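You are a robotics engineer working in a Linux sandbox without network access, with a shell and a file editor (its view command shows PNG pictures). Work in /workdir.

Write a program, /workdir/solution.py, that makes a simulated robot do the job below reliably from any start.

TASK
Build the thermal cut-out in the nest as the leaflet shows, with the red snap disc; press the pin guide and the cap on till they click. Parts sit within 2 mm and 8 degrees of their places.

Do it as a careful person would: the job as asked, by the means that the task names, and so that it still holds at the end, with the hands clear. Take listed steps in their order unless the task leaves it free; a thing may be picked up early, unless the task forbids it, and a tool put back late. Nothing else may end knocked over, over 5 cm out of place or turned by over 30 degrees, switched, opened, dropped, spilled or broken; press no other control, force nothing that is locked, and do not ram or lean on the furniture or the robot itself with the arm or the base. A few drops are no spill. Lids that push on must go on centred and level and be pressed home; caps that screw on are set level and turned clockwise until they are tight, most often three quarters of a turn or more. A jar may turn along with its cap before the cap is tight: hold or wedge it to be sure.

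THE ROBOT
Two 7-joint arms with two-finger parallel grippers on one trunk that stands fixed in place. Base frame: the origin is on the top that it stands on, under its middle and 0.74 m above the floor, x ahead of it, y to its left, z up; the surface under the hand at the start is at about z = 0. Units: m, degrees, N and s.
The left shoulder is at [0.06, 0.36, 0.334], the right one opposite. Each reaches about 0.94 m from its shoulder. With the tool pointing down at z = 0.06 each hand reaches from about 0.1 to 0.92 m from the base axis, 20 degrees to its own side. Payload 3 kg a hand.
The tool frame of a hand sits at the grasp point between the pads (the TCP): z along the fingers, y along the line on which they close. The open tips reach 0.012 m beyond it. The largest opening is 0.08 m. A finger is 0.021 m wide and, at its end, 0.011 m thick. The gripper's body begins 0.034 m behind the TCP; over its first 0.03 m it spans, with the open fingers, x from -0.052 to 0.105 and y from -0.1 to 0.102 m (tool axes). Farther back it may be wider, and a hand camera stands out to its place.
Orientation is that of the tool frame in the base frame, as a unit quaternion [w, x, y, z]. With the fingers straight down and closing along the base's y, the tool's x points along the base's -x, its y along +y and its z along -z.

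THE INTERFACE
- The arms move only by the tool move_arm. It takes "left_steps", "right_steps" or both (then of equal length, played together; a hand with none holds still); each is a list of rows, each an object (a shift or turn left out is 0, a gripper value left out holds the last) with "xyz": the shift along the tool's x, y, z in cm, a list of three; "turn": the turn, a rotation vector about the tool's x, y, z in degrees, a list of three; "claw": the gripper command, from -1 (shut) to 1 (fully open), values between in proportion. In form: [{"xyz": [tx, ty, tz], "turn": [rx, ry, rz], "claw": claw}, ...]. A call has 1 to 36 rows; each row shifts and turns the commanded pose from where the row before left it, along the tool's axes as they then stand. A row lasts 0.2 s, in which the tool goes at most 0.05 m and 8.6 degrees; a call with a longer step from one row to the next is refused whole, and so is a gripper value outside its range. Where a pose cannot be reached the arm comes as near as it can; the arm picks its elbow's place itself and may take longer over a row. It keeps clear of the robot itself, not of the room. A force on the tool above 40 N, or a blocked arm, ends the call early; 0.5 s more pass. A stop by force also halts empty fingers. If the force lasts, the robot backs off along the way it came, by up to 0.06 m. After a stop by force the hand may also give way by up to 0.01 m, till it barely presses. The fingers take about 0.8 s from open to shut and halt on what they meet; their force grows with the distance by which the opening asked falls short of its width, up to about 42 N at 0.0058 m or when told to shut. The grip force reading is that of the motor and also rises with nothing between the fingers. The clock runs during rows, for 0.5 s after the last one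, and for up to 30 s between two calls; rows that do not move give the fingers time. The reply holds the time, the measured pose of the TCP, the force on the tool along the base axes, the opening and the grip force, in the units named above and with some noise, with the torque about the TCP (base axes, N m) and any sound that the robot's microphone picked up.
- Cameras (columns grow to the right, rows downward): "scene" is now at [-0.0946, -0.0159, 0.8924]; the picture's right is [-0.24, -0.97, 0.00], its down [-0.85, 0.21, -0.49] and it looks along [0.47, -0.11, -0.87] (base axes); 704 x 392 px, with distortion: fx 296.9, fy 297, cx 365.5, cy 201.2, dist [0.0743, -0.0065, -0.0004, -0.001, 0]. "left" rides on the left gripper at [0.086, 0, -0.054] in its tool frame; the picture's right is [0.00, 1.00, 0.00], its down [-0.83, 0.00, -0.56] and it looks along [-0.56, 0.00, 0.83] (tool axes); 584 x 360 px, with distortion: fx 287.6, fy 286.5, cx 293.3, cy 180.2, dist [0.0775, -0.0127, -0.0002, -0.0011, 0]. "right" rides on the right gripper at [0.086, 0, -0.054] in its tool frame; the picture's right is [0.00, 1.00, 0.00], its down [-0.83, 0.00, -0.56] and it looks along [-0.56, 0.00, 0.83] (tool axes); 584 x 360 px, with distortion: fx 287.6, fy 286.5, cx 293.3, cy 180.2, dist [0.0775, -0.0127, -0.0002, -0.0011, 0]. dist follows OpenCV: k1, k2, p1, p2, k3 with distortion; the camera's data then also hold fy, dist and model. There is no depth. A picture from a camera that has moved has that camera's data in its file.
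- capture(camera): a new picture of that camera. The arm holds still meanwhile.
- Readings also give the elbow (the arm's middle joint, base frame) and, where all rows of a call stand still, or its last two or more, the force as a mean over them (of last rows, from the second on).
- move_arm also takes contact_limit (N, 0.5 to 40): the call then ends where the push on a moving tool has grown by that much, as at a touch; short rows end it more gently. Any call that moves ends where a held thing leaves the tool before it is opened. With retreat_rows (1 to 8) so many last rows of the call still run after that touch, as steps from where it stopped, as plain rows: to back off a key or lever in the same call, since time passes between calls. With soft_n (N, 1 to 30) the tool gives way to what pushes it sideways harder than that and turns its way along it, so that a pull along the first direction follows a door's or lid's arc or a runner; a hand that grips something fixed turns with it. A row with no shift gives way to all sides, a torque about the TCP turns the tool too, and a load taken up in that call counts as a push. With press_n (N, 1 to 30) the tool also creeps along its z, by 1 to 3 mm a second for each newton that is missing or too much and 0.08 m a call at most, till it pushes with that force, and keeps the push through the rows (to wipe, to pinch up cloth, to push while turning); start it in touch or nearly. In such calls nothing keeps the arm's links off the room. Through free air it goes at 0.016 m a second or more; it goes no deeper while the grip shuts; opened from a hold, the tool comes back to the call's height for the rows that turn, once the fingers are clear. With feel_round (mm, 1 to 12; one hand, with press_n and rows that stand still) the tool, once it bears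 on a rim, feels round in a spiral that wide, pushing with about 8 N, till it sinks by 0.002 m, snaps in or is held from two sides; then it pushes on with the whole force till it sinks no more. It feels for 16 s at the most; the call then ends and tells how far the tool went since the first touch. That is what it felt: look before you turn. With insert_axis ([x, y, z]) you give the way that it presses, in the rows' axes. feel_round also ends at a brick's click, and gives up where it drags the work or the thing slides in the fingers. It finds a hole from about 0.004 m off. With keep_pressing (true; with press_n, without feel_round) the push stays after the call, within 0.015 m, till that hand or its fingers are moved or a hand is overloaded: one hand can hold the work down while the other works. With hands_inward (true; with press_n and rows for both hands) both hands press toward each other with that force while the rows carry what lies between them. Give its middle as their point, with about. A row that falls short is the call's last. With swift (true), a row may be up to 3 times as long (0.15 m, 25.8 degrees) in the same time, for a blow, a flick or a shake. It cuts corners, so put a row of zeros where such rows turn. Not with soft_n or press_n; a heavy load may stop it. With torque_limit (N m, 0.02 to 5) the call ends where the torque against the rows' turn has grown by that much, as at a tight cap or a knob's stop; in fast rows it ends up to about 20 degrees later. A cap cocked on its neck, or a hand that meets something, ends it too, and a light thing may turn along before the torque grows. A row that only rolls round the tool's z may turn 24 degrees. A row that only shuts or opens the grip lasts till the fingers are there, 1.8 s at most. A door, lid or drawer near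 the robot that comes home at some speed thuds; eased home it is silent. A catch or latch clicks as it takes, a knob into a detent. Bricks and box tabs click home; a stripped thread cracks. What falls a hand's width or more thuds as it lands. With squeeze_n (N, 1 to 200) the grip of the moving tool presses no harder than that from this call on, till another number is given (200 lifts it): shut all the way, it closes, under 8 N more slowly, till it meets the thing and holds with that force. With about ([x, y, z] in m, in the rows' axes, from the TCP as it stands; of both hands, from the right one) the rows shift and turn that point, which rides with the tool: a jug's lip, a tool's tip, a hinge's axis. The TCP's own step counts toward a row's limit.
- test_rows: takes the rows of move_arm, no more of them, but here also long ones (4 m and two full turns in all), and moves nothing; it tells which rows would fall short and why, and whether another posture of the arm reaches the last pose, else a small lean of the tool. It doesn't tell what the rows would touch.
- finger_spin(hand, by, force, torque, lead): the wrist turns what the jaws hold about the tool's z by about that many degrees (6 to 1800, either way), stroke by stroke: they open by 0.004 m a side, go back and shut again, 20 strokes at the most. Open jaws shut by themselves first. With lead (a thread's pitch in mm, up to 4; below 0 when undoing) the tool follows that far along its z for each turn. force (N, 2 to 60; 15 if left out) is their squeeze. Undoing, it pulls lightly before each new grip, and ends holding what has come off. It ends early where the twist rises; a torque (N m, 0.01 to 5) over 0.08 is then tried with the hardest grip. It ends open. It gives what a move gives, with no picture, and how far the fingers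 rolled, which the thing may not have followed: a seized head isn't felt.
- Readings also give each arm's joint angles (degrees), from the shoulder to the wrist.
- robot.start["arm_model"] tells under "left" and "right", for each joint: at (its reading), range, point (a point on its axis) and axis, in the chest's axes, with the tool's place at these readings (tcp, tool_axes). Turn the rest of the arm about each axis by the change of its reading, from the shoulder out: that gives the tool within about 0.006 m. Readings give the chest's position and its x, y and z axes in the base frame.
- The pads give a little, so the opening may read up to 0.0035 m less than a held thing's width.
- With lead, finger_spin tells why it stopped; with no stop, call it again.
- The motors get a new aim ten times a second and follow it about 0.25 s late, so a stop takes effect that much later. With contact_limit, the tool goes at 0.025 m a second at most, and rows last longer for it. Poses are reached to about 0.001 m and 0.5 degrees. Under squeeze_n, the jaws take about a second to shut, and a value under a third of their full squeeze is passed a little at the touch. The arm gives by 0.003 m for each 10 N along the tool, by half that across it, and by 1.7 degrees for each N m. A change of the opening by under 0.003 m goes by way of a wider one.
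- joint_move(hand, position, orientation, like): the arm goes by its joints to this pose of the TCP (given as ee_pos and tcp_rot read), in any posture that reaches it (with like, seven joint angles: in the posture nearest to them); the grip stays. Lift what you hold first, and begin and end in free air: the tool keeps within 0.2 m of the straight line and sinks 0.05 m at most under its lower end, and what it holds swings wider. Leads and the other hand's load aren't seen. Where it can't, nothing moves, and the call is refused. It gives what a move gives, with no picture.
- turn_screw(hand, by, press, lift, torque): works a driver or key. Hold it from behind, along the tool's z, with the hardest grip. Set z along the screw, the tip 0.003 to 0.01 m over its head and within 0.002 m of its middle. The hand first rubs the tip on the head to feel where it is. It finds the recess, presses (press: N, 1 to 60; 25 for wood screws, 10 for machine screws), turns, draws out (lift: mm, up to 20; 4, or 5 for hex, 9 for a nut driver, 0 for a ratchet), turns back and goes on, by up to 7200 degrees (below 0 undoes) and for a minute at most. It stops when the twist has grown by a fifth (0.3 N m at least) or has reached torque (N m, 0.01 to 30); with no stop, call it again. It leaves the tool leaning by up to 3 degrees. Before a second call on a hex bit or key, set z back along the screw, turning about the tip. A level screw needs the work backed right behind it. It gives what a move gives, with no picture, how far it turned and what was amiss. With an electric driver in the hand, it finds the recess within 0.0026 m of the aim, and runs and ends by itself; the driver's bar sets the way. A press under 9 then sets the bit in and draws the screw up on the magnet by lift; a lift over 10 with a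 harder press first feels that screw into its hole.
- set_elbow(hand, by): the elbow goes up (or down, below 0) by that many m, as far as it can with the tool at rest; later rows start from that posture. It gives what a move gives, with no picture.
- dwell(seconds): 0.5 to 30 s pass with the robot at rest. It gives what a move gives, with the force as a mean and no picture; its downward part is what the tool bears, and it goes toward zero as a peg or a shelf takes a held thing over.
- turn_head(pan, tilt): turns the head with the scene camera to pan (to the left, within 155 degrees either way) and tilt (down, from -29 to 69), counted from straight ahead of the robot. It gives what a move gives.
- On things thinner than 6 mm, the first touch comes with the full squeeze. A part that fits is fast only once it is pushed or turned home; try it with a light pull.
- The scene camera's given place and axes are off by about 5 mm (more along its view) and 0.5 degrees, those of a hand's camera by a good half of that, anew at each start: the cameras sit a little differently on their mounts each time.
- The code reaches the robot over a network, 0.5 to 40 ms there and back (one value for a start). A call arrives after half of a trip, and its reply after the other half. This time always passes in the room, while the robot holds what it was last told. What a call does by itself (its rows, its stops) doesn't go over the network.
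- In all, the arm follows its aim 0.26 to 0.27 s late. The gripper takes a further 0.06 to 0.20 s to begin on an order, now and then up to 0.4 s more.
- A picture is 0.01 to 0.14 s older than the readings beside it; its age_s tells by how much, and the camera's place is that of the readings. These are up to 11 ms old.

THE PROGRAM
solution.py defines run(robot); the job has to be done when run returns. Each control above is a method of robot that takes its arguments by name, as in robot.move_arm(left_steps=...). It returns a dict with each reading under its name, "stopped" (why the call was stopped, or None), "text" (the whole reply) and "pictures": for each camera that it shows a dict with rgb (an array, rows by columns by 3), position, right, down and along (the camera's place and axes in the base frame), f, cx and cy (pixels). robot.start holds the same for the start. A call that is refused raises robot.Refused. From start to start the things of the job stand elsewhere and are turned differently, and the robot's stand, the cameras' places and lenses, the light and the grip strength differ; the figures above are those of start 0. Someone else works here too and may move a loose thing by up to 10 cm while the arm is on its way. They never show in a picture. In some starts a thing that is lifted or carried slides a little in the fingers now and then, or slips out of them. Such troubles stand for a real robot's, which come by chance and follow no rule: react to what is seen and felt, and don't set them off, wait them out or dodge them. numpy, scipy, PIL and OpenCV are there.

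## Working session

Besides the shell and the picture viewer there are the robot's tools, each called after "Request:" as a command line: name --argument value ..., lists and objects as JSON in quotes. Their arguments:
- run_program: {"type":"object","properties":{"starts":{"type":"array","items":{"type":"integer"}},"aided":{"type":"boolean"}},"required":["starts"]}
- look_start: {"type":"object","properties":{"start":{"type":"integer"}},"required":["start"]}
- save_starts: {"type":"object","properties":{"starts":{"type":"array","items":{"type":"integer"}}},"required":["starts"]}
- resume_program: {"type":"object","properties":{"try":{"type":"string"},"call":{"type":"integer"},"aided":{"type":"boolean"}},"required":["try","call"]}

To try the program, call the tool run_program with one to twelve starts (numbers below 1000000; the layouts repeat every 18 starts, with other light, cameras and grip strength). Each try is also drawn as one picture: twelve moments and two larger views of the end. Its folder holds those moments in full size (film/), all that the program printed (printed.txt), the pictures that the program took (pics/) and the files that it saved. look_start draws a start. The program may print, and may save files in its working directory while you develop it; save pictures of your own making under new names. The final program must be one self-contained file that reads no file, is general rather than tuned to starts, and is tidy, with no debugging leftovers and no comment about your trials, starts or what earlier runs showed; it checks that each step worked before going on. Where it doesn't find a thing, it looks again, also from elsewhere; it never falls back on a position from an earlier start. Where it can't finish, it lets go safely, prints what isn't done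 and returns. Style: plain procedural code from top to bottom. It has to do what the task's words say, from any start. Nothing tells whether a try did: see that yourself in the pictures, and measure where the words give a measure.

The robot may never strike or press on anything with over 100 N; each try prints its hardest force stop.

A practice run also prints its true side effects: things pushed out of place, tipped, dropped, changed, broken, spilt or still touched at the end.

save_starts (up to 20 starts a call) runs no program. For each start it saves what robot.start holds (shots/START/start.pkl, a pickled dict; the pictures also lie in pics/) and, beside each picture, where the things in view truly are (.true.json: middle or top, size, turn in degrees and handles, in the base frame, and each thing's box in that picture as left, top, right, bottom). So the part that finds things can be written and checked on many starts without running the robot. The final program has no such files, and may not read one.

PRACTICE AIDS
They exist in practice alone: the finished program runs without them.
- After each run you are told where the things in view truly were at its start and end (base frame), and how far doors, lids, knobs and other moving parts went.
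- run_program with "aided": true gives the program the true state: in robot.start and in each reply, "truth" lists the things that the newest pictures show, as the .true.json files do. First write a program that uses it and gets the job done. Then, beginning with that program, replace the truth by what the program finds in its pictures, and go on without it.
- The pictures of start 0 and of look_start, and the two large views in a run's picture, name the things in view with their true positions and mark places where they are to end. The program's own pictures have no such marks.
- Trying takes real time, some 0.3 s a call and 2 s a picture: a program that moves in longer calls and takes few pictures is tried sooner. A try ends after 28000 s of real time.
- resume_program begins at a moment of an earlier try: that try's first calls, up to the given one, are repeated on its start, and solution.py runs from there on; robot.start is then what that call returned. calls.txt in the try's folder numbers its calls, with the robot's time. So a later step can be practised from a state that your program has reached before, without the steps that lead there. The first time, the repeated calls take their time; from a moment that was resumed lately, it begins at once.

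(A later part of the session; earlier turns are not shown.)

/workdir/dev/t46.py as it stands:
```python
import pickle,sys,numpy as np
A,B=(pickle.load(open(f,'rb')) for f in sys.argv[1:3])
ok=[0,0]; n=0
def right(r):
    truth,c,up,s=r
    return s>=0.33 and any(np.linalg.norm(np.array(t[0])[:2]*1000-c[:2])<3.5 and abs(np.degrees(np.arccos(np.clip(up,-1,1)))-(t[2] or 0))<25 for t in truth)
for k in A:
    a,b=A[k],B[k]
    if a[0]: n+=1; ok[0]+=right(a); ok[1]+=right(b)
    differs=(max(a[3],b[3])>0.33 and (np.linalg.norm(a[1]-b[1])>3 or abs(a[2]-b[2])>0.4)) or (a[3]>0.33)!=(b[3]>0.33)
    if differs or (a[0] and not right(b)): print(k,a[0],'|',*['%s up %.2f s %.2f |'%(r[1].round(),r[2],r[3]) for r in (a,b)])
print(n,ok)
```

Request:
run_program --starts '[15,9]' --aided true

```text
start 15: the program ran to its end; ended at 1693 s after 1170 calls; force stops 0; side effects: none; picture: runs/058_start15/film.png
truly, at the start (base frame, m): ceramic body middle [0.282, 0.283, 0.012], turned -37.0 degrees; terminal block middle [0.279, -0.012, 0.007], turned 152.0 degrees; terminal block middle [0.217, -0.05, 0.007], turned -36.0 degrees; red snap disc middle [0.195, 0.099, 0.004], turned -111.0 degrees; pin guide middle [0.479, 0.082, 0.006], turned -179.0 degrees; sensing cap middle [0.415, -0.172, 0.006], turned -42.0 degrees; thumb nut middle [0.44, 0.51, 0.008], turned 90.0 degrees; thumb nut middle [0.38, 0.51, 0.008], turned 90.0 degrees; brass spacer middle [0.44, 0.58, 0.006], turned -90.0 degrees; leaflet middle [0.626, 0.049, 0.133], turned -92.0 degrees; cartridge heater middle [0.308, 0.508, 0.03], turned -90.0 degrees; dial thermometer middle [0.308, 0.57, 0.041], turned -90.0 degrees; brass spacer middle [0.38, 0.58, 0.006], turned -90.0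 degrees; ceramic stand-off middle [0.44, 0.645, 0.01], turned -90.0 degrees; ceramic stand-off middle [0.38, 0.645, 0.01], turned -90.0 degrees; cartridge heater middle [0.308, 0.632, 0.03], turned -90.0 degrees
truly, at the end (base frame, m): ceramic body middle [0.301, 0.11, 0.028], turned -90.0 degrees; terminal block middle [0.301, 0.089, 0.029], turned -89.0 degrees; red snap disc middle [0.3, 0.11, 0.046], turned -141.0 degrees; pin guide middle [0.301, 0.11, 0.04], turned -90.0 degrees; sensing cap middle [0.301, 0.11, 0.048], turned -31.0 degrees; dial thermometer middle [0.308, 0.57, 0.041], turned -90.0 degrees; cartridge heater middle [0.308, 0.508, 0.03], turned -90.0 degrees; thumb nut middle [0.38, 0.51, 0.008], turned 90.0 degrees; thumb nut middle [0.44, 0.51, 0.008], turned 90.0 degrees; brass spacer middle [0.38, 0.58, 0.006], turned -90.0 degrees; cartridge heater middle [0.308, 0.632, 0.03], turned -90.0 degrees; sample switch middle [0.252, 0.592, 0.022], turned -90.0 degrees; brass spacer middle [0.44, 0.58, 0.006], turned -90.0 degrees; sample switch middle [0.252, 0.636, 0.022], turned -90.0 degrees; ceramic stand-off middle [0.38, 0.645, 0.01], turned -90.0 degrees; ceramic stand-off middle [0.44, 0.645, 0.01], turned -90.0 degrees
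The guide has sprung off its catch.
The cut-out is built.

start 9: the program ran to its end; ended at 1729 s after 1075 calls; force stops 0; side effects: none; picture: runs/058_start9/film.png
truly, at the start (base frame, m): ceramic body middle [0.347, 0.204, 0.012], turned 96.0 degrees; terminal block middle [0.319, 0.088, 0.007], turned -97.0 degrees; terminal block middle [0.245, 0.008, 0.007], turned -139.0 degrees; contact bridge middle [0.372, -0.002, 0.007], turned 12.0 degrees; red snap disc middle [0.206, -0.087, 0.004], turned -11.0 degrees; pin guide middle [0.472, 0.009, 0.006], turned 147.0 degrees; sensing cap middle [0.281, -0.184, 0.006], turned 60.0 degrees; leaflet middle [0.622, -0.062, 0.133], turned -91.0 degrees; thumb nut middle [0.44, 0.36, 0.008], turned 90.0 degrees; thumb nut middle [0.38, 0.36, 0.008], turned 90.0 degrees; brass spacer middle [0.44, 0.43, 0.006], turned -90.0 degrees; blue snap disc middle [0.42, -0.08, 0.004], turned 90.0 degrees; brass spacer middle [0.38, 0.43, 0.006], turned -90.0 degrees; cartridge heater middle [0.308, 0.358, 0.03], turned -90.0 degrees; ceramic stand-off middle [0.44, 0.495, 0.01], turned -90.0 degrees; dial thermometer middle [0.308, 0.42, 0.041], turned -90.0 degrees
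truly, at the end (base frame, m): ceramic body middle [0.3, -0.041, 0.028], turned 90.0 degrees; terminal block middle [0.301, -0.019, 0.029], turned 90.0 degrees; pin guide middle [0.3, -0.041, 0.04], turned 90.0 degrees; sensing cap middle [0.3, -0.041, 0.048], turned 48.0 degrees; dial thermometer middle [0.308, 0.42, 0.041], turned -90.0 degrees; cartridge heater middle [0.308, 0.358, 0.03], turned -90.0 degrees; cartridge heater middle [0.308, 0.482, 0.03], turned -90.0 degrees; brass spacer middle [0.38, 0.43, 0.006], turned -90.0 degrees; thumb nut middle [0.38, 0.36, 0.008], turned 90.0 degrees; sample switch middle [0.252, 0.398, 0.022], turned -90.0 degrees; ceramic stand-off middle [0.38, 0.495, 0.01], turned -90.0 degrees; sample switch middle [0.252, 0.354, 0.022], turned -90.0 degrees; brass spacer middle [0.44, 0.43, 0.006], turned -90.0 degrees; thumb nut middle [0.44, 0.36, 0.008], turned 90.0 degrees; ceramic stand-off middle [0.44, 0.495, 0.01], turned -90.0 degrees; finger guard middle [0.44, 0.67, 0.036], turned -90.0 degrees
The cut-out is built.
```

```bash
cd /workdir && grep -hE "STAGE|TURNED|LOST|set down|REFAST|pressed" runs/058_start15/log.txt runs/058_start9/log.txt | cut -c1-150; ls /tmp/f_new2.pkl && python3 dev/t46.py /tmp/f_old.pkl /tmp/f_new2.pkl | tail -20
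```

```text
[156 184s 193w] STAGE body 0 [0]
[307 258s 354w] set down body [-0.66 -0.33 -0.69  0.24  0.09  0.08]
[326 280s 378w] STAGE body 1 [90]
[353 346s 402w] set down body [ 4.4   0.21 -2.77 -0.17 -0.21  0.06]
[372 368s 427w] STAGE body 2 [170]
[372 368s 427w] TURNED OVER body
[416 475s 480w] set down body [-0.96  0.57 -0.85 -0.09 -0.04 -0.37]
[453 552s 532w] set down body [ 0.38 -0.86 -0.56  0.19  0.01  0.33]
[634 785s 654w] STAGE guide 0 [0]
[653 834s 673w] set down guide [ 9.74 -0.35 -6.53  0.29 -0.48  0.07]
[672 855s 700w] STAGE guide 1 [180]
[689 894s 727w] STAGE guide 2 [180]
[689 894s 727w] TURNED OVER guide
[736 1006s 786w] set down guide [-0.47 -0.73 -0.36 -0.17 -0.09  0.01]
[773 1077s 832w] set down guide [ 9.16 -0.68 -9.97  0.32 -0.16 -0.14]
[832 1164s 880w] pressed guide right 15 [ 0.29 -0.16  0.1   0.    0.    0.28] [-2.5, -5.9, 13.5] True
[893 1228s 916w] STAGE cap 0 [0]
[916 1280s 936w] set down cap [-0.12  0.76 -0.39 -0.12  0.2  -0.1 ]
[935 1302s 953w] STAGE cap 1 [90]
[955 1349s 973w] set down cap [-0.18  1.12 -0.37 -0.06 -0.17 -0.24]
[974 1369s 993w] STAGE cap 2 [180]
[974 1369s 993w] TURNED OVER cap
[1013 1452s 1035w] set down cap [-2.04 -0.4  -2.58  0.11  0.23  0.19]
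[1048 1518s 1071w] set down cap [ 0.38 -0.07 -0.62  0.15 -0.31 -0.14]
[1088 1589s 1109w] set down cap [ 0.06 -0.87  0.82  0.08  0.09 -0.13]
[1152 1668s 1152w] pressed cap right 15 [-1.11 -0.67  0.2   0.09 -0.07  0.11] [-1.6, -2.6, 14.1] True
[1168 1688s 1159w] REFASTENED right True False
[105 168s 185w] STAGE body 0 [0]
[132 238s 214w] set down body [-1.2   0.02  0.16  0.14  0.02  0.12]
[151 260s 246w] STAGE body 1 [90]
[178 328s 273w] set down body [-1.19  0.51 -2.04 -0.08 -0.06 -0.07]
[197 346s 301w] STAGE body 2 [170]
[197 346s 301w] TURNED OVER body
[245 445s 353w] set down body [ 0.15  1.17 -0.12  0.07  0.18 -0.22]
[282 514s 395w] set down body [ 0.85 -0.87  1.64  0.21 -0.21  0.4 ]
[404 672s 472w] set down terminal [-0.21 -0.32 -0.   -0.07  0.25 -0.15]
[514 791s 538w] STAGE guide 0 [0]
[548 859s 580w] STAGE guide 1 [0]
[572 920s 604w] set down guide [ 0.31 -0.65  0.47 -0.21 -0.02 -0.05]
[591 941s 624w] STAGE guide 2 [90]
[615 996s 645w] set down guide [-0.37  0.23 -0.08  0.02  0.01  0.3 ]
[634 1015s 667w] STAGE guide 3 [180]
[634 1015s 667w] TURNED OVER guide
[672 1105s 717w] set down guide [-0.52  1.   -1.21  0.1  -0.12  0.04]
[715 1181s 765w] set down guide [ 0.83 -0.99  0.74  0.17  0.12  0.21]
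[776 1267s 812w] pressed guide left 15 [-0.93  0.22  0.1  -0.16  0.02 -0.06] [-2.1, 4.0, 14.2] True
[834 1327s 851w] STAGE cap 0 [0]
[859 1382s 876w] set down cap [-0.68 -0.6  -0.9   0.   -0.32 -0.07]
[879 1403s 894w] STAGE cap 1 [90]
[895 1445s 913w] set down cap [ 0.86 -0.64  1.2   0.21  0.02 -0.08]
[914 1467s 931w] STAGE cap 2 [180]
[914 1467s 931w] TURNED OVER cap
[947 1543s 972w] set down cap [ 0.24  0.57 -0.05 -0.17  0.21  0.19]
[983 1617s 1017w] set down cap [-1.01  0.34 -0.22  0.18 -0.24 -0.33]
[1069 1722s 1072w] pressed cap left 15 [ 0.09  1.06  0.1  -0.07  0.09 -0.24] [-0.2, 3.4, 14.8] True
/tmp/f_new2.pkl
('031_start110', 138, 'terminal') [([0.351, -0.127, 0.007], 22.0, 0), ([0.419, -0.055, 0.007], -55.0, 0)] | [ 351. -127.    8.] up 1.00 s 0.45 | [418. -57.   6.] up -0.88 s 0.29 |
('031_start110', 315, 'terminal') [([0.328, -0.058, 0.007], -30.0, 0), ([0.419, -0.055, 0.007], -55.0, 0)] | [328. -58.   7.] up 1.00 s 0.55 | [419. -55.   7.] up 1.00 s 0.57 |
('033_start120', 184, 'body') [([0.254, 0.174, 0.012], 58.0, 0)] | [255. 174.  10.] up 1.00 s 0.28 | [252. 170.  12.] up 1.00 s 0.14 |
('034_start126', 334, 'guide') [([0.35, -0.226, 0.006], 109.0, 0)] | [ 352. -229.    9.] up 0.99 s 0.33 | [ 350. -226.    6.] up 1.00 s 0.58 |
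('045_start178', 223, 'terminal') [([0.114, 0.201, 0.007], 65.0, 0), ([0.312, -0.081, 0.007], 38.0, 0)] | [113. 198.   7.] up -0.74 s 0.30 | [113. 201.   8.] up 1.00 s 0.57 |
('045_start178', 247, 'terminal') [([0.114, 0.201, 0.007], 65.0, 0), ([0.312, -0.081, 0.007], 38.0, 0)] | [113. 198.   8.] up -0.73 s 0.34 | [113. 201.   8.] up 1.00 s 0.56 |
('045_start178', 309, 'terminal') [([0.114, 0.201, 0.007], 65.0, 0), ([0.25, 0.182, 0.029], 91.0, 0)] | [114. 202.   5.] up -0.86 s 0.31 | [113. 201.   8.] up 0.99 s 0.56 |
('053_start2', 1152, 'cap') [([0.36, -0.135, 0.021], -173.0, 90)] | [ 361. -147.   21.] up 0.07 s 0.23 | [ 360. -135.   21.] up -0.00 s 0.63 |
('053_start9', 542, 'guide') [([0.382, 0.055, 0.023], 100.0, 90)] | [382.  55.  23.] up -0.04 s 0.34 | [382.  55.  24.] up -0.04 s 0.32 |
('055_start330', 184, 'terminal') [] | [ 253. -274.    5.] up -0.92 s 0.42 | [ 252. -273.    7.] up 1.00 s 0.54 |
148 [np.int64(142), np.int64(145)]
```

```bash
cd /workdir && python3 dev/final.py && wc -l solution.py && grep -nE "note|DEV|pp\(|truth|open\(|import |start [0-9]|TODO|pickle" solution.py; python3 -m pyflakes solution.py 2>/dev/null; cp solution.py dev/final_059.py; mkdir -p dev/bak059; cp dev/p*.py dev/bak059/; sed -n 140,420p solution.py
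```

```text
unused top-level: {'run'}
undefined: set()
1716 lines
1716 solution.py
6:import itertools
8:import cv2
9:import numpy as np
10:from scipy.spatial.transform import Rotation
1294:    """Forgets how a part lies and notes where to search for it."""
1401:    If it is gone, spots along its way are noted for the search."""
def height_of(kind):
    return EDGES[kind][:, 2].max()


# ---------------------------------------------------------------- pictures and edge fitting

def camera_pose(picture):
    pose = frame(1000 * np.asarray(picture['position']))
    pose[:3, :3] = Rotation.from_matrix(np.c_[picture['right'], picture['down'], picture['along']]).as_matrix()
    return pose


def make_view(picture, camera):
    """A picture together with its camera's pose and lens."""
    return {'image': cv2.GaussianBlur(picture['rgb'].astype(np.float32), (0, 0), 0.7), 'camera': camera,
            'focal': np.array([picture['f'], picture.get('fy', picture['f'])]),
            'centre': np.array([picture['cx'], picture['cy']]),
            'distortion': picture.get('dist', np.zeros(5)), 'blockers': [], 'maps': {}}


def project(view, points, camera=None):
    local = apply(invert(view['camera'] if camera is None else camera), points)
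    x, y = (np.clip(local[..., i] / np.maximum(local[..., 2], 1.0), -1.6, 1.6) for i in (0, 1))
    k1, k2, p1, p2, k3 = view['distortion']
    r2 = x * x + y * y
    gain = 1 + r2 * (k1 + r2 * (k2 + r2 * k3))
    bent = np.stack([x * gain + 2 * p1 * x * y + p2 * (r2 + 2 * x * x),
                     y * gain + p1 * (r2 + 2 * y * y) + 2 * p2 * x * y], -1)
    return bent * view['focal'] + view['centre']


def in_picture(view, pixels, border=4):
    size = np.array(view['image'].shape[1::-1])
    return ((pixels >= border) & (pixels < size - 1 - border)).all(-1)


def sample(image, pixels):
    """Interpolated values of an image at a two-dimensional array of places."""
    pixels = pixels.astype(np.float32)
    return cv2.remap(image, pixels[..., 0], pixels[..., 1], cv2.INTER_LINEAR, borderMode=cv2.BORDER_REPLICATE)


def hidden(view, points, blockers):
    """Which points have one of the (shape, pose) pairs between them and the camera."""
    rays = view['camera'][:3, 3] - points
    rays /= np.linalg.norm(rays, axis=1)[:, None]
    result = np.zeros(len(points), bool)
    for shape, pose in blockers:
        back = invert(pose)
        steps = np.r_[np.arange(0.5, 12, 0.8), np.arange(12, 64, 2.0)]
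        result |= inside(shape, apply(back, points)[:, None] + (rays @ pose[:3, :3])[:, None] * steps[:, None]).any(1)
    return result


def behind_fingers(view, points):
    """Which points the camera cannot see because of its own hand's fingers."""
    eye = apply(invert(view['tool']), view['camera'][:3, 3])
    rays = apply(invert(view['tool']), points) - eye
    rays[np.abs(rays) < 1e-6] = 1e-6
    result = np.zeros(points.shape[:-1], bool)
    for low, high in view['fingers']:
        a, b = (low - eye) / rays, (high - eye) / rays
        enter, leave = np.minimum(a, b).max(-1), np.maximum(a, b).min(-1)
        result |= (enter < leave) & (enter < 1)
    return result


def visible_edges(view, kind, pose, stride=1):
    """The visible edge points of a part (in its own frame), their pixels and the edges' normals there."""
    edges = EDGES[kind][::stride]
    points = apply(pose, edges[:, :3])
    pixels = project(view, points)
    keep = in_picture(view, pixels) & ~behind_fingers(view, points)
    keep[keep] = ~hidden(view, points[keep], [(SHAPES[kind], pose)] + view['blockers'])
    edges, pixels = edges[keep], pixels[keep]
    along = project(view, apply(pose, edges[:, :3] + 0.1 * edges[:, 3:])) - pixels
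    along /= np.linalg.norm(along, axis=1)[:, None] + 1e-9
    return edges[:, :3], pixels, np.c_[-along[:, 1], along[:, 0]]


def millimetres_per_pixel(view, pose):
    return np.linalg.norm(view['camera'][:3, 3] - pose[:3, 3]) / view['focal'][0]


def edge_maps(view, blur):
    """How clearly each pixel lies on an edge, for eight directions of the edge's normal."""
    if blur not in view['maps']:
        image = np.log(view['image'] + 20)
        if blur > 1:
            image = cv2.GaussianBlur(image, (0, 0), 0.5 * blur)
        gx, gy = (cv2.Sobel(image, cv2.CV_32F, *order) * blur / 8 for order in ((1, 0), (0, 1)))
        xx, xy, yy = (gx * gx).sum(2), (gx * gy).sum(2), (gy * gy).sum(2)
        across = [np.sqrt(np.maximum(np.cos(a) ** 2 * xx + np.sin(2 * a) * xy + np.sin(a) ** 2 * yy, 0))
                  for a in np.arange(8) * np.pi / 8]
        across = np.array(across, np.float32)
        strength = np.maximum(across - np.roll(across, 4, axis=0), 0)
        view['maps'][blur] = strength / (strength + 0.06)
    return view['maps'][blur]


def search(view, kind, pose, reach, turn, keep=3):
    """The best matches for a part within a reach and a turn of the given pose, on a grid."""
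    scale = millimetres_per_pixel(view, pose)
    blur = int(np.clip(round(1.0 / scale), 1, 3))
    maps, step = edge_maps(view, blur), scale * blur
    line = np.arange(-np.ceil(reach / step), np.ceil(reach / step) + 1) * step
    shifts = np.stack(np.meshgrid(line, line), -1).reshape(-1, 2)
    radius = np.linalg.norm(EDGES[kind][:, :2], axis=1).max()
    turn = min(turn, PERIOD[kind] / 2)
    yaws = np.linspace(-turn, turn, 1 + 2 * int(np.ceil(np.radians(turn) * radius / (1.6 * step))))
    found = []
    for yaw in yaws:
        turned = pose @ frame(yaw=yaw)
        points, pixels, normals = visible_edges(view, kind, turned, 1 + len(EDGES[kind]) // 320)
        if len(points) < 15:
            continue
        points = apply(turned, points)
        slope = np.stack([project(view, points + axis) - pixels for axis in np.eye(3)[:2]])
        places = np.rint(pixels + np.tensordot(shifts, slope, 1)).astype(int)
        direction = np.rint(np.arctan2(normals[:, 1], normals[:, 0]) / (np.pi / 8)).astype(int) % 8
        scores = maps[direction, places[..., 1].clip(0, maps.shape[1] - 1),
                      places[..., 0].clip(0, maps.shape[2] - 1)].mean(1)
        found.append((scores.max(), yaw, shifted(turned, [*shifts[scores.argmax()], 0])))
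    best = []
    for score, yaw, candidate in sorted(found, key=lambda f: -f[0]):
        distinct = all(abs(wrap(yaw - other, PERIOD[kind])) > 20 for other, _ in best)
        if distinct and len(best) < keep and score > 0.7 * max(f[0] for f in found):
            best.append((yaw, candidate))
    return [candidate for _, candidate in best]


def match_edges(view, kind, pose, reach):
    """Pairs the model's visible edge points with the picture's edges within a reach in pixels."""
    points, pixels, normals = visible_edges(view, kind, pose)
    if len(points) == 0:
        return points, pixels, normals, np.zeros(0), np.zeros(0)
    steps = np.arange(-reach - 1, reach + 1.01, 0.25)
    lines = pixels[:, None] + steps[:, None] * normals[:, None]
    along = np.c_[normals[:, 1], -normals[:, 0]][:, None]
    profiles = [sample(view['image'], lines + k * along) for k in (-1, 0, 1)]
    profile = sum(profiles) / 3
    slope = np.linalg.norm(profile[:, 6:] - profile[:, :-6], axis=2)
    sideways = np.linalg.norm(profiles[2] - profiles[0], axis=2)[:, 3:-3]
    contrast = np.maximum(slope - 0.5 * sideways, 0) / (profile[:, 3:-3].mean(2) + 20)
    peaks = (slope[:, 1:-1] >= slope[:, :-2]) & (slope[:, 1:-1] > slope[:, 2:])
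    merit = peaks * np.sqrt(contrast[:, 1:-1]) * np.exp(-0.5 * (steps[4:-4] / (0.6 * reach)) ** 2)
    row, best = np.arange(len(points)), merit.argmax(1) + 1
    before, peak, after = slope[row, best - 1], slope[row, best], slope[row, best + 1]
    offset = steps[best + 3] + 0.25 * np.clip((before - after) / (2 * (before - 2 * peak + after) - 1e-9), -0.5, 0.5)
    weight = (merit.max(1) > 0) * contrast[row, best] ** 2 / (contrast[row, best] ** 2 + 0.08 ** 2)
    return points, pixels + offset[:, None] * normals, normals, weight, offset


def robust_step(residuals, weights, sigmas, so_far, width):
    """One Gauss-Newton step that discounts outliers; sigmas tell how far each unknown may be from its start."""
    size = len(sigmas)
    base = residuals(np.zeros(size))
    slope = np.stack([(residuals(0.01 * axis) - base) / 0.01 for axis in np.eye(size)], 1)
    prior, step = np.diag(1 / np.square(sigmas)), np.zeros(size)
    for _ in range(6):
        trust = weights / (1 + ((base + slope @ step) / width) ** 2)
        step = -np.linalg.solve(slope.T @ (slope * trust[:, None]) + prior, slope.T @ (trust * base) + prior @ so_far)
    return step


def edge_score(view, kind, pose):
    """The share of a part's visible edges that the picture bears out at this pose."""
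    _, _, _, weight, offset = match_edges(view, kind, pose, 2)
    return float(np.sum(weight * np.exp(-0.5 * (offset / 0.8) ** 2)) / max(len(weight), 30))


def refine(view, kind, pose, sigmas=None, reaches=(4, 3, 2, 2)):
    """Fits a part's pose to the picture's edges. By default the part stays level at its height."""
    if sigmas is None:
        sigmas = (20, 20, 0, 0, 0, 20 if PERIOD[kind] else 0)
    free = np.eye(6)[np.flatnonzero(sigmas)]
    total = np.zeros(len(free))
    for reach in reaches:
        points, targets, normals, weights, _ = match_edges(view, kind, pose, reach)
        if weights.sum() < 5:
            break

        def residuals(step):
            return ((project(view, apply(pose @ motion(step @ free), points)) - targets) * normals).sum(1)

        step = robust_step(residuals, weights, free @ sigmas, total, 0.25 * reach)
        pose, total = pose @ motion(step @ free), total + step
    return pose, edge_score(view, kind, pose)


def locate(view, kind, pose, reach, turn):
    """Pose and score of the best fit of a level part near the given pose."""
    fits = [refine(view, kind, start) for start in search(view, kind, pose, reach, turn)]
    return max(fits, key=lambda fit: fit[1], default=(pose, 0.0))


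# ---------------------------------------------------------------- finding things on the table

CELL = 2.0
GRID = np.stack(np.meshgrid(np.arange(-40, 640, CELL), np.arange(-520, 620, CELL), indexing='ij'), -1)
ARM_FEET = {'left': np.array([60.0, 360.0]), 'right': np.array([60.0, -360.0])}
LEAFLET_WIDTH, LEAFLET_HEIGHT, LEAFLET_DEPTH, LEAFLET_LEAN = 420.0, 265.0, 193.0, 0.36


def ring(radius, z, count=12):
    angle = np.arange(count) * 2 * np.pi / count
    return np.c_[radius * np.cos(angle), radius * np.sin(angle), np.full(count, float(z))]


# Points on the upper faces where a part shows its own colour.
COLOUR_SPOTS = {
    'nest': [(x, y, 21) for x in (-45, 45) for y in (-25, 0, 25)],
    'body': [(x, y, 18) for x in (-10, 0, 10) for y in (-16.5, 16.5)],
    'terminal': [(-8.5, y, 6) for y in (-3, 0, 3)] + [(-3, 0, 8)] + [(x, y, 12) for x in (4, 10) for y in (-4, 4)],
    'bridge': [(x, y, 2.9) for x in (-13, -10, 10, 13) for y in (-2, 2)],
    'guide': [(x, y, 8) for x in (-20, 20) for y in (-8, 8)] + list(ring(10, 8, 4)),
    'disc': ring(12.7, 8), 'spare disc': ring(12.7, 8), 'cap': ring(12, 12.1),
}


def tints(image):
    """Red over green, green over blue and brightness, each as a logarithm."""
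    level = np.log(image + 8)
    return np.stack([level[..., 0] - level[..., 1], level[..., 1] - level[..., 2], level.mean(-1)], -1)


def has_colour(kind, tint):
    """Whether tints, taken relative to the table's, suit a kind of part."""
    red, yellow, light = np.moveaxis(tint, -1, 0)
    if kind == 'nest':
        return (red + yellow < -0.09) & (red + yellow > -0.5)
    if kind == 'body':
        return (light > 0.1) & (red + yellow > 0.07) & (red + yellow < 0.45)
    if kind == 'terminal':
        return (yellow > 0.2) & (red < 0.62 * yellow)
    if kind == 'bridge':
        return (yellow > 0.2) & (red > 0.5 * yellow) & (red < 1.6 * yellow)
    if kind == 'disc':
        return (red > 0.35) & (yellow < 0.45 * red)
    if kind == 'spare disc':
        return (red < -0.1) & (yellow < -0.25)
    grey = (np.abs(red) < 0.15) & (np.abs(yellow) < 0.15)
    return grey & (light < -0.15 if kind == 'guide' else light > -0.25)


def flatten(view, z):
    """The picture laid onto the table's grid at a height, and the cells that it covers."""
    points = np.concatenate([GRID, np.full(GRID.shape[:2] + (1,), float(z))], -1)
    pixels = project(view, points)
    return sample(view['image'], pixels), in_picture(view, pixels, 1) & ~behind_fingers(view, points)


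def table_tint(views):
    """The table's tints as one camera sees them."""
    cells = []
    for view in views:
        image, covered = flatten(view, 0)
        cells.append(tints(image[covered & (GRID[..., 0] < 420) & (np.abs(GRID[..., 1]) < 300)]))
    return np.median(np.vstack(cells), 0)


def find_leaflet(views):
    """Pose of the middle of the leaflet's front foot, the long bright step across the table; None if unseen."""
    steps = np.zeros(GRID.shape[:2], np.float32)
    for view in views:
        image, covered = flatten(view, 0)
        light = cv2.blur(tints(image)[..., 2], (3, 3))
        step = np.roll(light, -3, 0) - np.roll(light, 3, 0)
        valid = np.roll(covered, -4, 0) & np.roll(covered, 4, 0) & (GRID[..., 0] > 300) & (GRID[..., 0] < 625)
        steps = np.maximum(steps, valid * np.clip(step / 0.3, 0, 1))
    steps = cv2.blur(steps.astype(np.float32), (1, 3))
    best = (0.55, None)
    for yaw in np.arange(-25, 25.1, 1.0):
        turned = apply(frame(yaw=yaw), np.dstack([GRID, 0 * steps]))[..., :2]
        cells = (turned - GRID[0, 0]) / CELL
        lines = cv2.remap(steps, *np.moveaxis(cells[..., ::-1].astype(np.float32), -1, 0), cv2.INTER_LINEAR)
        lines = cv2.blur(lines, (int(LEAFLET_WIDTH / CELL), 1), borderType=cv2.BORDER_CONSTANT)
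        peak = np.unravel_index(lines.argmax(), lines.shape)
        if lines[peak] > best[0]:
            best = (lines[peak], frame([*turned[peak], 0], yaw))
    return best[1]
```

```bash
cd /workdir && sed -n 420,690p solution.py
```

```text
    return best[1]


def covered_by_fixtures(view, leaflet, points):
    """Which points on the table lie behind the leaflet, an arm's foot or the mast, seen from the camera."""
    eye = view['camera'][:3, 3]
    result = np.zeros(points.shape[:-1], bool)
    for (x, y), radius, height in [(foot, 72, 330) for foot in ARM_FEET.values()] + [((0, 0), 42, 110)]:
        for z in np.arange(0, min(height, eye[2] - 20), 30.0):
            crossing = points[..., :2] + (eye[:2] - points[..., :2]) * z / eye[2]
            result |= np.linalg.norm(crossing - (x, y), axis=-1) < radius
    if leaflet is not None:
        eye, local = apply(invert(leaflet), eye), apply(invert(leaflet), points)
        depth, eye_depth = local[..., 0] - LEAFLET_LEAN * local[..., 2], eye[0] - LEAFLET_LEAN * eye[2]
        share = np.clip(depth / np.maximum(depth - eye_depth, 1e-6), 0, 1)
        across = local[..., 1] + share * (eye[1] - local[..., 1])
        result |= (depth > -4) & (np.abs(across) < LEAFLET_WIDTH / 2 + 8)
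    return result


def roundness(image, radius):
    """For each cell of a flattened picture, how clearly a circle of this radius lies around it."""
    level = np.log(image.mean(2) + 20)
    gx, gy = cv2.Sobel(level, cv2.CV_32F, 0, 1) / 8, cv2.Sobel(level, cv2.CV_32F, 1, 0) / 8
    total = np.zeros(level.shape, np.float32)
    for x, y, _ in ring(1.0, 0, 32):
        strength = np.maximum(np.abs(gx * x + gy * y) - np.abs(gy * x - gx * y), 0)
        shift = -int(round(x * radius / CELL)), -int(round(y * radius / CELL))
        total += np.roll(strength / (strength + 0.03), shift, (0, 1))
    return total / 32


def likely_places(view, kind, image, allowed):
    """Places on the table where the colours, or the round outline, suggest a part of this kind."""
    tint = tints(image) - view['table']
    if kind == 'guide':
        tint[..., 2] = np.log((image.mean(2) + 8) / (cv2.medianBlur(image.mean(2).astype(np.uint8), 45) + 8.0))
    mask = has_colour(kind, tint).astype(np.float32)
    size = {'nest': 80, 'body': 40, 'guide': 40, 'cap': 30, 'disc': 28, 'spare disc': 28}.get(kind, 20)
    inner = cv2.GaussianBlur(mask, (0, 0), 0.35 * size / CELL)
    if kind == 'cap':
        merit = (roundness(image, 20.4) - 0.2) * (inner > 0.7)
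    else:
        merit = inner - cv2.GaussianBlur(mask, (0, 0), size / CELL)
    width = int(size / CELL) | 1
    peaks = allowed & (merit > 0.1) & (merit >= cv2.dilate(merit, np.ones((width, width))))
    if kind in ('terminal', 'bridge'):
        warm = (tint[..., 0] + tint[..., 1] > 0.35).astype(np.float32)
        peaks &= cv2.blur(warm, (21, 21)) < 0.4
    return GRID[peaks][np.argsort(-merit[peaks])][:6 if kind in ('terminal', 'bridge') else 3]


def colour_score(view, kind, pose):
    """The share of a part's visible colour spots that have its colour."""
    spots = apply(pose, COLOUR_SPOTS[kind])
    pixels = project(view, spots)
    seen = in_picture(view, pixels, 1) & ~behind_fingers(view, spots)
    seen &= ~hidden(view, spots + pose[:3, 2] * 0.3, [(SHAPES[kind], pose)] + view['blockers'])
    colours = sample(view['image'], pixels[None])[0][seen]
    fits = has_colour(kind, tints(colours) - view['table'])
    if kind == 'body' or kind in ('terminal', 'bridge') and fits.any():
        fits |= colours.max(1) > 235
    return float(fits.mean()) if seen.any() else 0.0


def alone_score(view, kind, pose):
    """The share of a line round the part's outline in the picture that shows bare table."""
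    outline = cv2.convexHull(project(view, apply(pose, EDGES[kind][:, :3])).astype(np.float32))[:, 0]
    scale = millimetres_per_pixel(view, pose)
    corner = np.floor(outline.min(0) - 10 / scale - 4)
    mask = np.full(np.ceil(outline.max(0) + 10 / scale + 4 - corner).astype(int)[::-1], 1, np.uint8)
    cv2.fillConvexPoly(mask, np.rint(outline - corner).astype(np.int32), 0)
    distance = cv2.distanceTransform(mask, cv2.DIST_L2, 3)
    pixels = np.argwhere(np.abs(distance - 2 / scale - 1.5) < 0.6)[:, ::-1] + corner
    tint = tints(sample(view['image'], pixels[None])[0]) - view['table']
    return float(np.mean((tint[:, 0] < 0.14) & (tint[:, 1] < 0.18)))


def plain_score(view, pose):
    """The share of the cap's face that is free of edges."""
    spots = apply(pose, np.vstack([ring(radius, 12.1, 3 * radius) for radius in (4, 8, 12, 15)]))
    edges = sample(edge_maps(view, 1).max(0), project(view, spots)[None])
    return float(np.mean(edges < 0.4))


def dome_evidence(view, pose):
    """Above 0 if the red disc has its metal dome on the side that this pose says; its other face is red all over."""
    middle = apply(pose, [[(0, 0, 4)]])
    red = has_colour('disc', tints(sample(view['image'], project(view, middle))) - view['table']).item()
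    return pose[:3, 2] @ (view['camera'][:3, 3] - middle.ravel()) * (-1 if red else 1)


def credibility(view, kind, pose, score):
    """The edge score of a part on the table, lessened where colours or surroundings don't suit it."""
    if kind == 'disc' and dome_evidence(view, pose) < 0:
        return 0.0
    score *= min(1.0, 0.25 + colour_score(view, kind, pose)) * min(1.0, 0.15 + alone_score(view, kind, pose))
    return score * plain_score(view, pose) if kind == 'cap' else score


def find_parts(view, kinds, leaflet, near=None, reach=None):
    """The upright parts of these kinds that a picture shows on the table, as (kind, pose, score)."""
    image, covered = flatten(view, 9)
    allowed = cv2.erode(covered.astype(np.uint8), np.ones((11, 11))) > 0
    allowed &= ~covered_by_fixtures(view, leaflet, np.dstack([GRID, 0 * allowed]))
    if near is not None:
        allowed &= np.linalg.norm(GRID - near[:2, 3], axis=-1) < reach
    found = []
    for kind in kinds:
        for place in likely_places(view, kind, image, allowed):
            pose, score = locate(view, kind, frame([*place, 0]), 24 if kind in ('nest', 'body') else 11, 180)
            whole = in_picture(view, project(view, apply(pose, EDGES[kind][:, :3]))).mean()
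            score = credibility(view, kind, pose, score)
            if score > 0.3 and whole > 0.85:
                found.append((kind, pose, score))
    return found


def merge_sightings(sightings, views, leaflet):
    """One entry for each thing, the most credible first. Pictures that should show it and don't count against it."""
    things = []
    for kind, pose, score in sorted(sightings, key=lambda s: -s[2]):
        same = [t for t in things if t['kind'] == kind and apart(t['pose'], pose) < 14]
        if same:
            same[0]['scores'].append(score)
        else:
            things.append({'kind': kind, 'pose': pose, 'scores': [score]})
    for thing in things:
        around = apply(thing['pose'], ring(60 if thing['kind'] == 'nest' else 25, 9))
        chances = sum(bool((in_picture(view, project(view, around)) & ~behind_fingers(view, around)
                            & ~covered_by_fixtures(view, leaflet, around)).all()) for view in views)
        thing['credit'] = (sum(thing['scores']) + 0.4) / (max(chances, len(thing['scores'])) + 1)
    return sorted(things, key=lambda t: -t['credit'])


def find_clutter(views, leaflet, things):
    """Table cells that hold coloured things which are no parts of this job."""
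    coloured, plain = np.zeros((2,) + GRID.shape[:2], bool)
    for view in views:
        image, covered = flatten(view, 10)
        covered &= ~covered_by_fixtures(view, leaflet, np.dstack([GRID, 0 * covered]))
        tint = tints(image) - view['table']
        strong = cv2.morphologyEx((tint[..., 0] + tint[..., 1] > 0.4).astype(np.uint8), cv2.MORPH_OPEN, np.ones((3, 3)))
        coloured |= covered & (strong > 0)
        plain |= covered & (cv2.dilate(strong, np.ones((9, 9))) == 0)
    cells = GRID[::2, ::2][(coloured & ~plain)[::2, ::2]]
    for thing in things:
        radius = np.linalg.norm(EDGES[thing['kind']][:, :2], axis=1).max()
        cells = cells[np.linalg.norm(cells - thing['pose'][:2, 3], axis=1) > radius + 16]
    return cells


# ---------------------------------------------------------------- finding a part that has fallen

CHANCE = np.random.default_rng(0)


def filling(kind):
    """Points spread through the solid of a part."""
    points = CHANCE.uniform(EDGES[kind][:, :3].min(0), EDGES[kind][:, :3].max(0), (20000, 3))
    return points[inside(SHAPES[kind], points)]


FILLING = {kind: filling(kind) for kind in SHAPES}
MIDDLE = {kind: points.mean(0).round() for kind, points in FILLING.items()}


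def relief(things):
    """The height of each of the table's cells with these things standing on it."""
    heights = np.zeros(GRID.shape[:2])
    for thing in things:
        near = np.linalg.norm(GRID - thing['pose'][:2, 3], axis=-1) < 70
        for z in np.arange(1.0, 60.0):
            points = apply(invert(thing['pose']), np.c_[GRID[near], np.full(near.sum(), z - 0.5)])
            heights[near] = np.maximum(heights[near], z * inside(SHAPES[thing['kind']], points))
    return heights


def turn_points(turns, points):
    """The points under each of many rotations."""
    return np.swapaxes(turns @ points.T, 1, 2)


def jolted(turns, sizes):
    """The rotations, each turned further at random by about these angles round the base axes."""
    return Rotation.from_rotvec(CHANCE.normal(size=(len(turns), 3)) * sizes, degrees=True).as_matrix() @ turns


def resting_heights(kind, places, turns, heights):
    """How high a part's middle lies over each place when the part, turned thus, touches the relief."""
    points = turn_points(turns, EDGES[kind][::3, :3] - MIDDLE[kind])
    cells = np.rint((points[..., :2] + places[:, None] - GRID[0, 0]) / CELL).astype(int)
    cells = cells.clip(0, np.array(heights.shape) - 1)
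    return (heights[cells[..., 0], cells[..., 1]] - points[..., 2]).max(1)


def lay_down(kind, places, heights):
    """Rotations in which a part could lie at these places: it tilts till its middle is as low as can be."""
    rolls = CHANCE.choice((0, 0, 90, -90, 180), len(places))
    turns = Rotation.from_euler('xz', np.c_[rolls, CHANCE.uniform(0, 360, len(places))], degrees=True).as_matrix()
    lowest = resting_heights(kind, places, turns, heights)
    for size in np.geomspace(15, 2, 30):
        tilted = jolted(turns, (size, size, 0))
        height = resting_heights(kind, places, tilted, heights)
        turns[height < lowest], lowest = tilted[height < lowest], np.minimum(height, lowest)
    return turns


def pixel_indices(view, points):
    """Row and column of each point, kept within the picture."""
    pixels = np.rint(project(view, points)).astype(int).clip(0, np.array(view['image'].shape[1::-1]) - 1)
    return pixels[..., 1], pixels[..., 0]


def rough_fits(view, mask, kind, middles, turns, blur):
    """For many poses of a part, how well its edges meet the picture's, how much of it lies on its own colour,
    and how much these count, which is little where the picture doesn't show the part."""
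    edges = EDGES[kind][::1 + len(EDGES[kind]) // 130]
    rays = np.einsum('nji,nj->ni', turns, view['camera'][:3, 3] - middles)
    rays /= np.linalg.norm(rays, axis=1)[:, None]
    seen = ~np.any([inside(SHAPES[kind], edges[:, :3] + step * rays[:, None]) for step in (0.7, 4, 9)], 0)
    points = middles[:, None] + turn_points(turns, edges[:, :3] - MIDDLE[kind])
    pixels = project(view, points)
    along = project(view, points + turn_points(turns, edges[:, 3:])) - pixels
    direction = np.rint(np.arctan2(along[..., 0], -along[..., 1]) / (np.pi / 8)).astype(int) % 8
    strength = edge_maps(view, blur)[(direction, *pixel_indices(view, points))]
    colour = mask[pixel_indices(view, middles[:, None] + turn_points(turns, FILLING[kind][:60] - MIDDLE[kind]))]
    return (strength * seen).sum(1) / seen.sum(1), colour.mean(1), in_picture(view, pixels).mean(1) ** 4


def top_evidence(view, pose):
    """Above 0 if the cap is closed on the side that this pose says; its top looks even, its hollow is shaded."""
    ray = view['camera'][:3, 3] - apply(pose, MIDDLE['cap'])
    facing = pose[:3, 2] @ ray / np.linalg.norm(ray)
    spots = apply(pose, [ring(radius, height_of('cap') * (facing > 0), 24) for radius in (4, 7, 10, 13, 16)])
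    light = np.log(sample(view['image'], project(view, spots)).mean(2) + 20)
    return facing * (0.042 - np.abs(np.diff(light, 2, axis=0)).mean())


def find_fallen(views, kind, spot, things):
    """Pose and score of a part that lies anyhow near a spot, on the table or on one of the things.
    Many poses in which it could have come to rest are tried, and the best of them are varied in ever smaller steps."""
    heights = relief(things)
    masks = [has_colour(kind, tints(view['image']) - view['table']).astype(np.float32) for view in views]
    near = np.linalg.norm(GRID - spot, axis=-1) < 110
    middles = np.c_[GRID[near], cv2.blur(heights, (7, 7))[near] + MIDDLE[kind][2]]
    hints = [(cv2.blur(mask, (15, 15)) * cv2.blur(edge_maps(view, 3).max(0), (45, 45)))[pixel_indices(view, middles)]
             for view, mask in zip(views, masks)]
    odds = np.mean(hints, 0) ** 4 + 1e-9
    places = CHANCE.choice(GRID[near], 6000, p=odds / odds.sum())
    turns = lay_down(kind, places, heights)
    for blur, size in ((4, 2.0), (3, 1.5), (3, 1.0), (2, 0.7), (2, 0.5), (1, 0.3), (1, 0)):
        middles = np.c_[places, resting_heights(kind, places, turns, heights)]
        fits = np.array([rough_fits(view, mask, kind, middles, turns, blur) for view, mask in zip(views, masks)])
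        edge, colour = (fits[:, :2] * fits[:, 2:]).sum(0) / np.maximum(fits[:, 2].sum(0), len(views) / 2)
        best = np.repeat(np.argsort(-edge * (0.2 + 0.8 * colour))[:100], 20)
        places = places[best] + CHANCE.normal(size=(len(best), 2)) * size
        turns = jolted(turns[best], 4 * size)
    pose = frame(middles[best[0]] - turns[0] @ MIDDLE[kind])
    pose[:3, :3] = turns[0]
    score = np.median([edge_score(view, kind, pose) for view in views]) * min(1.0, 0.4 + colour[best[0]])
    evidence = {'disc': dome_evidence, 'cap': top_evidence}.get(kind)
    if evidence and sum(evidence(view, pose) for view in views) < 0:
        pose = pose @ motion([0, 0, height_of(kind), 180, 0, 0])
    return pose, score


# ---------------------------------------------------------------- moving the arms

HANDS = ('left', 'right')
SIDE = {'left': 1, 'right': -1}
```

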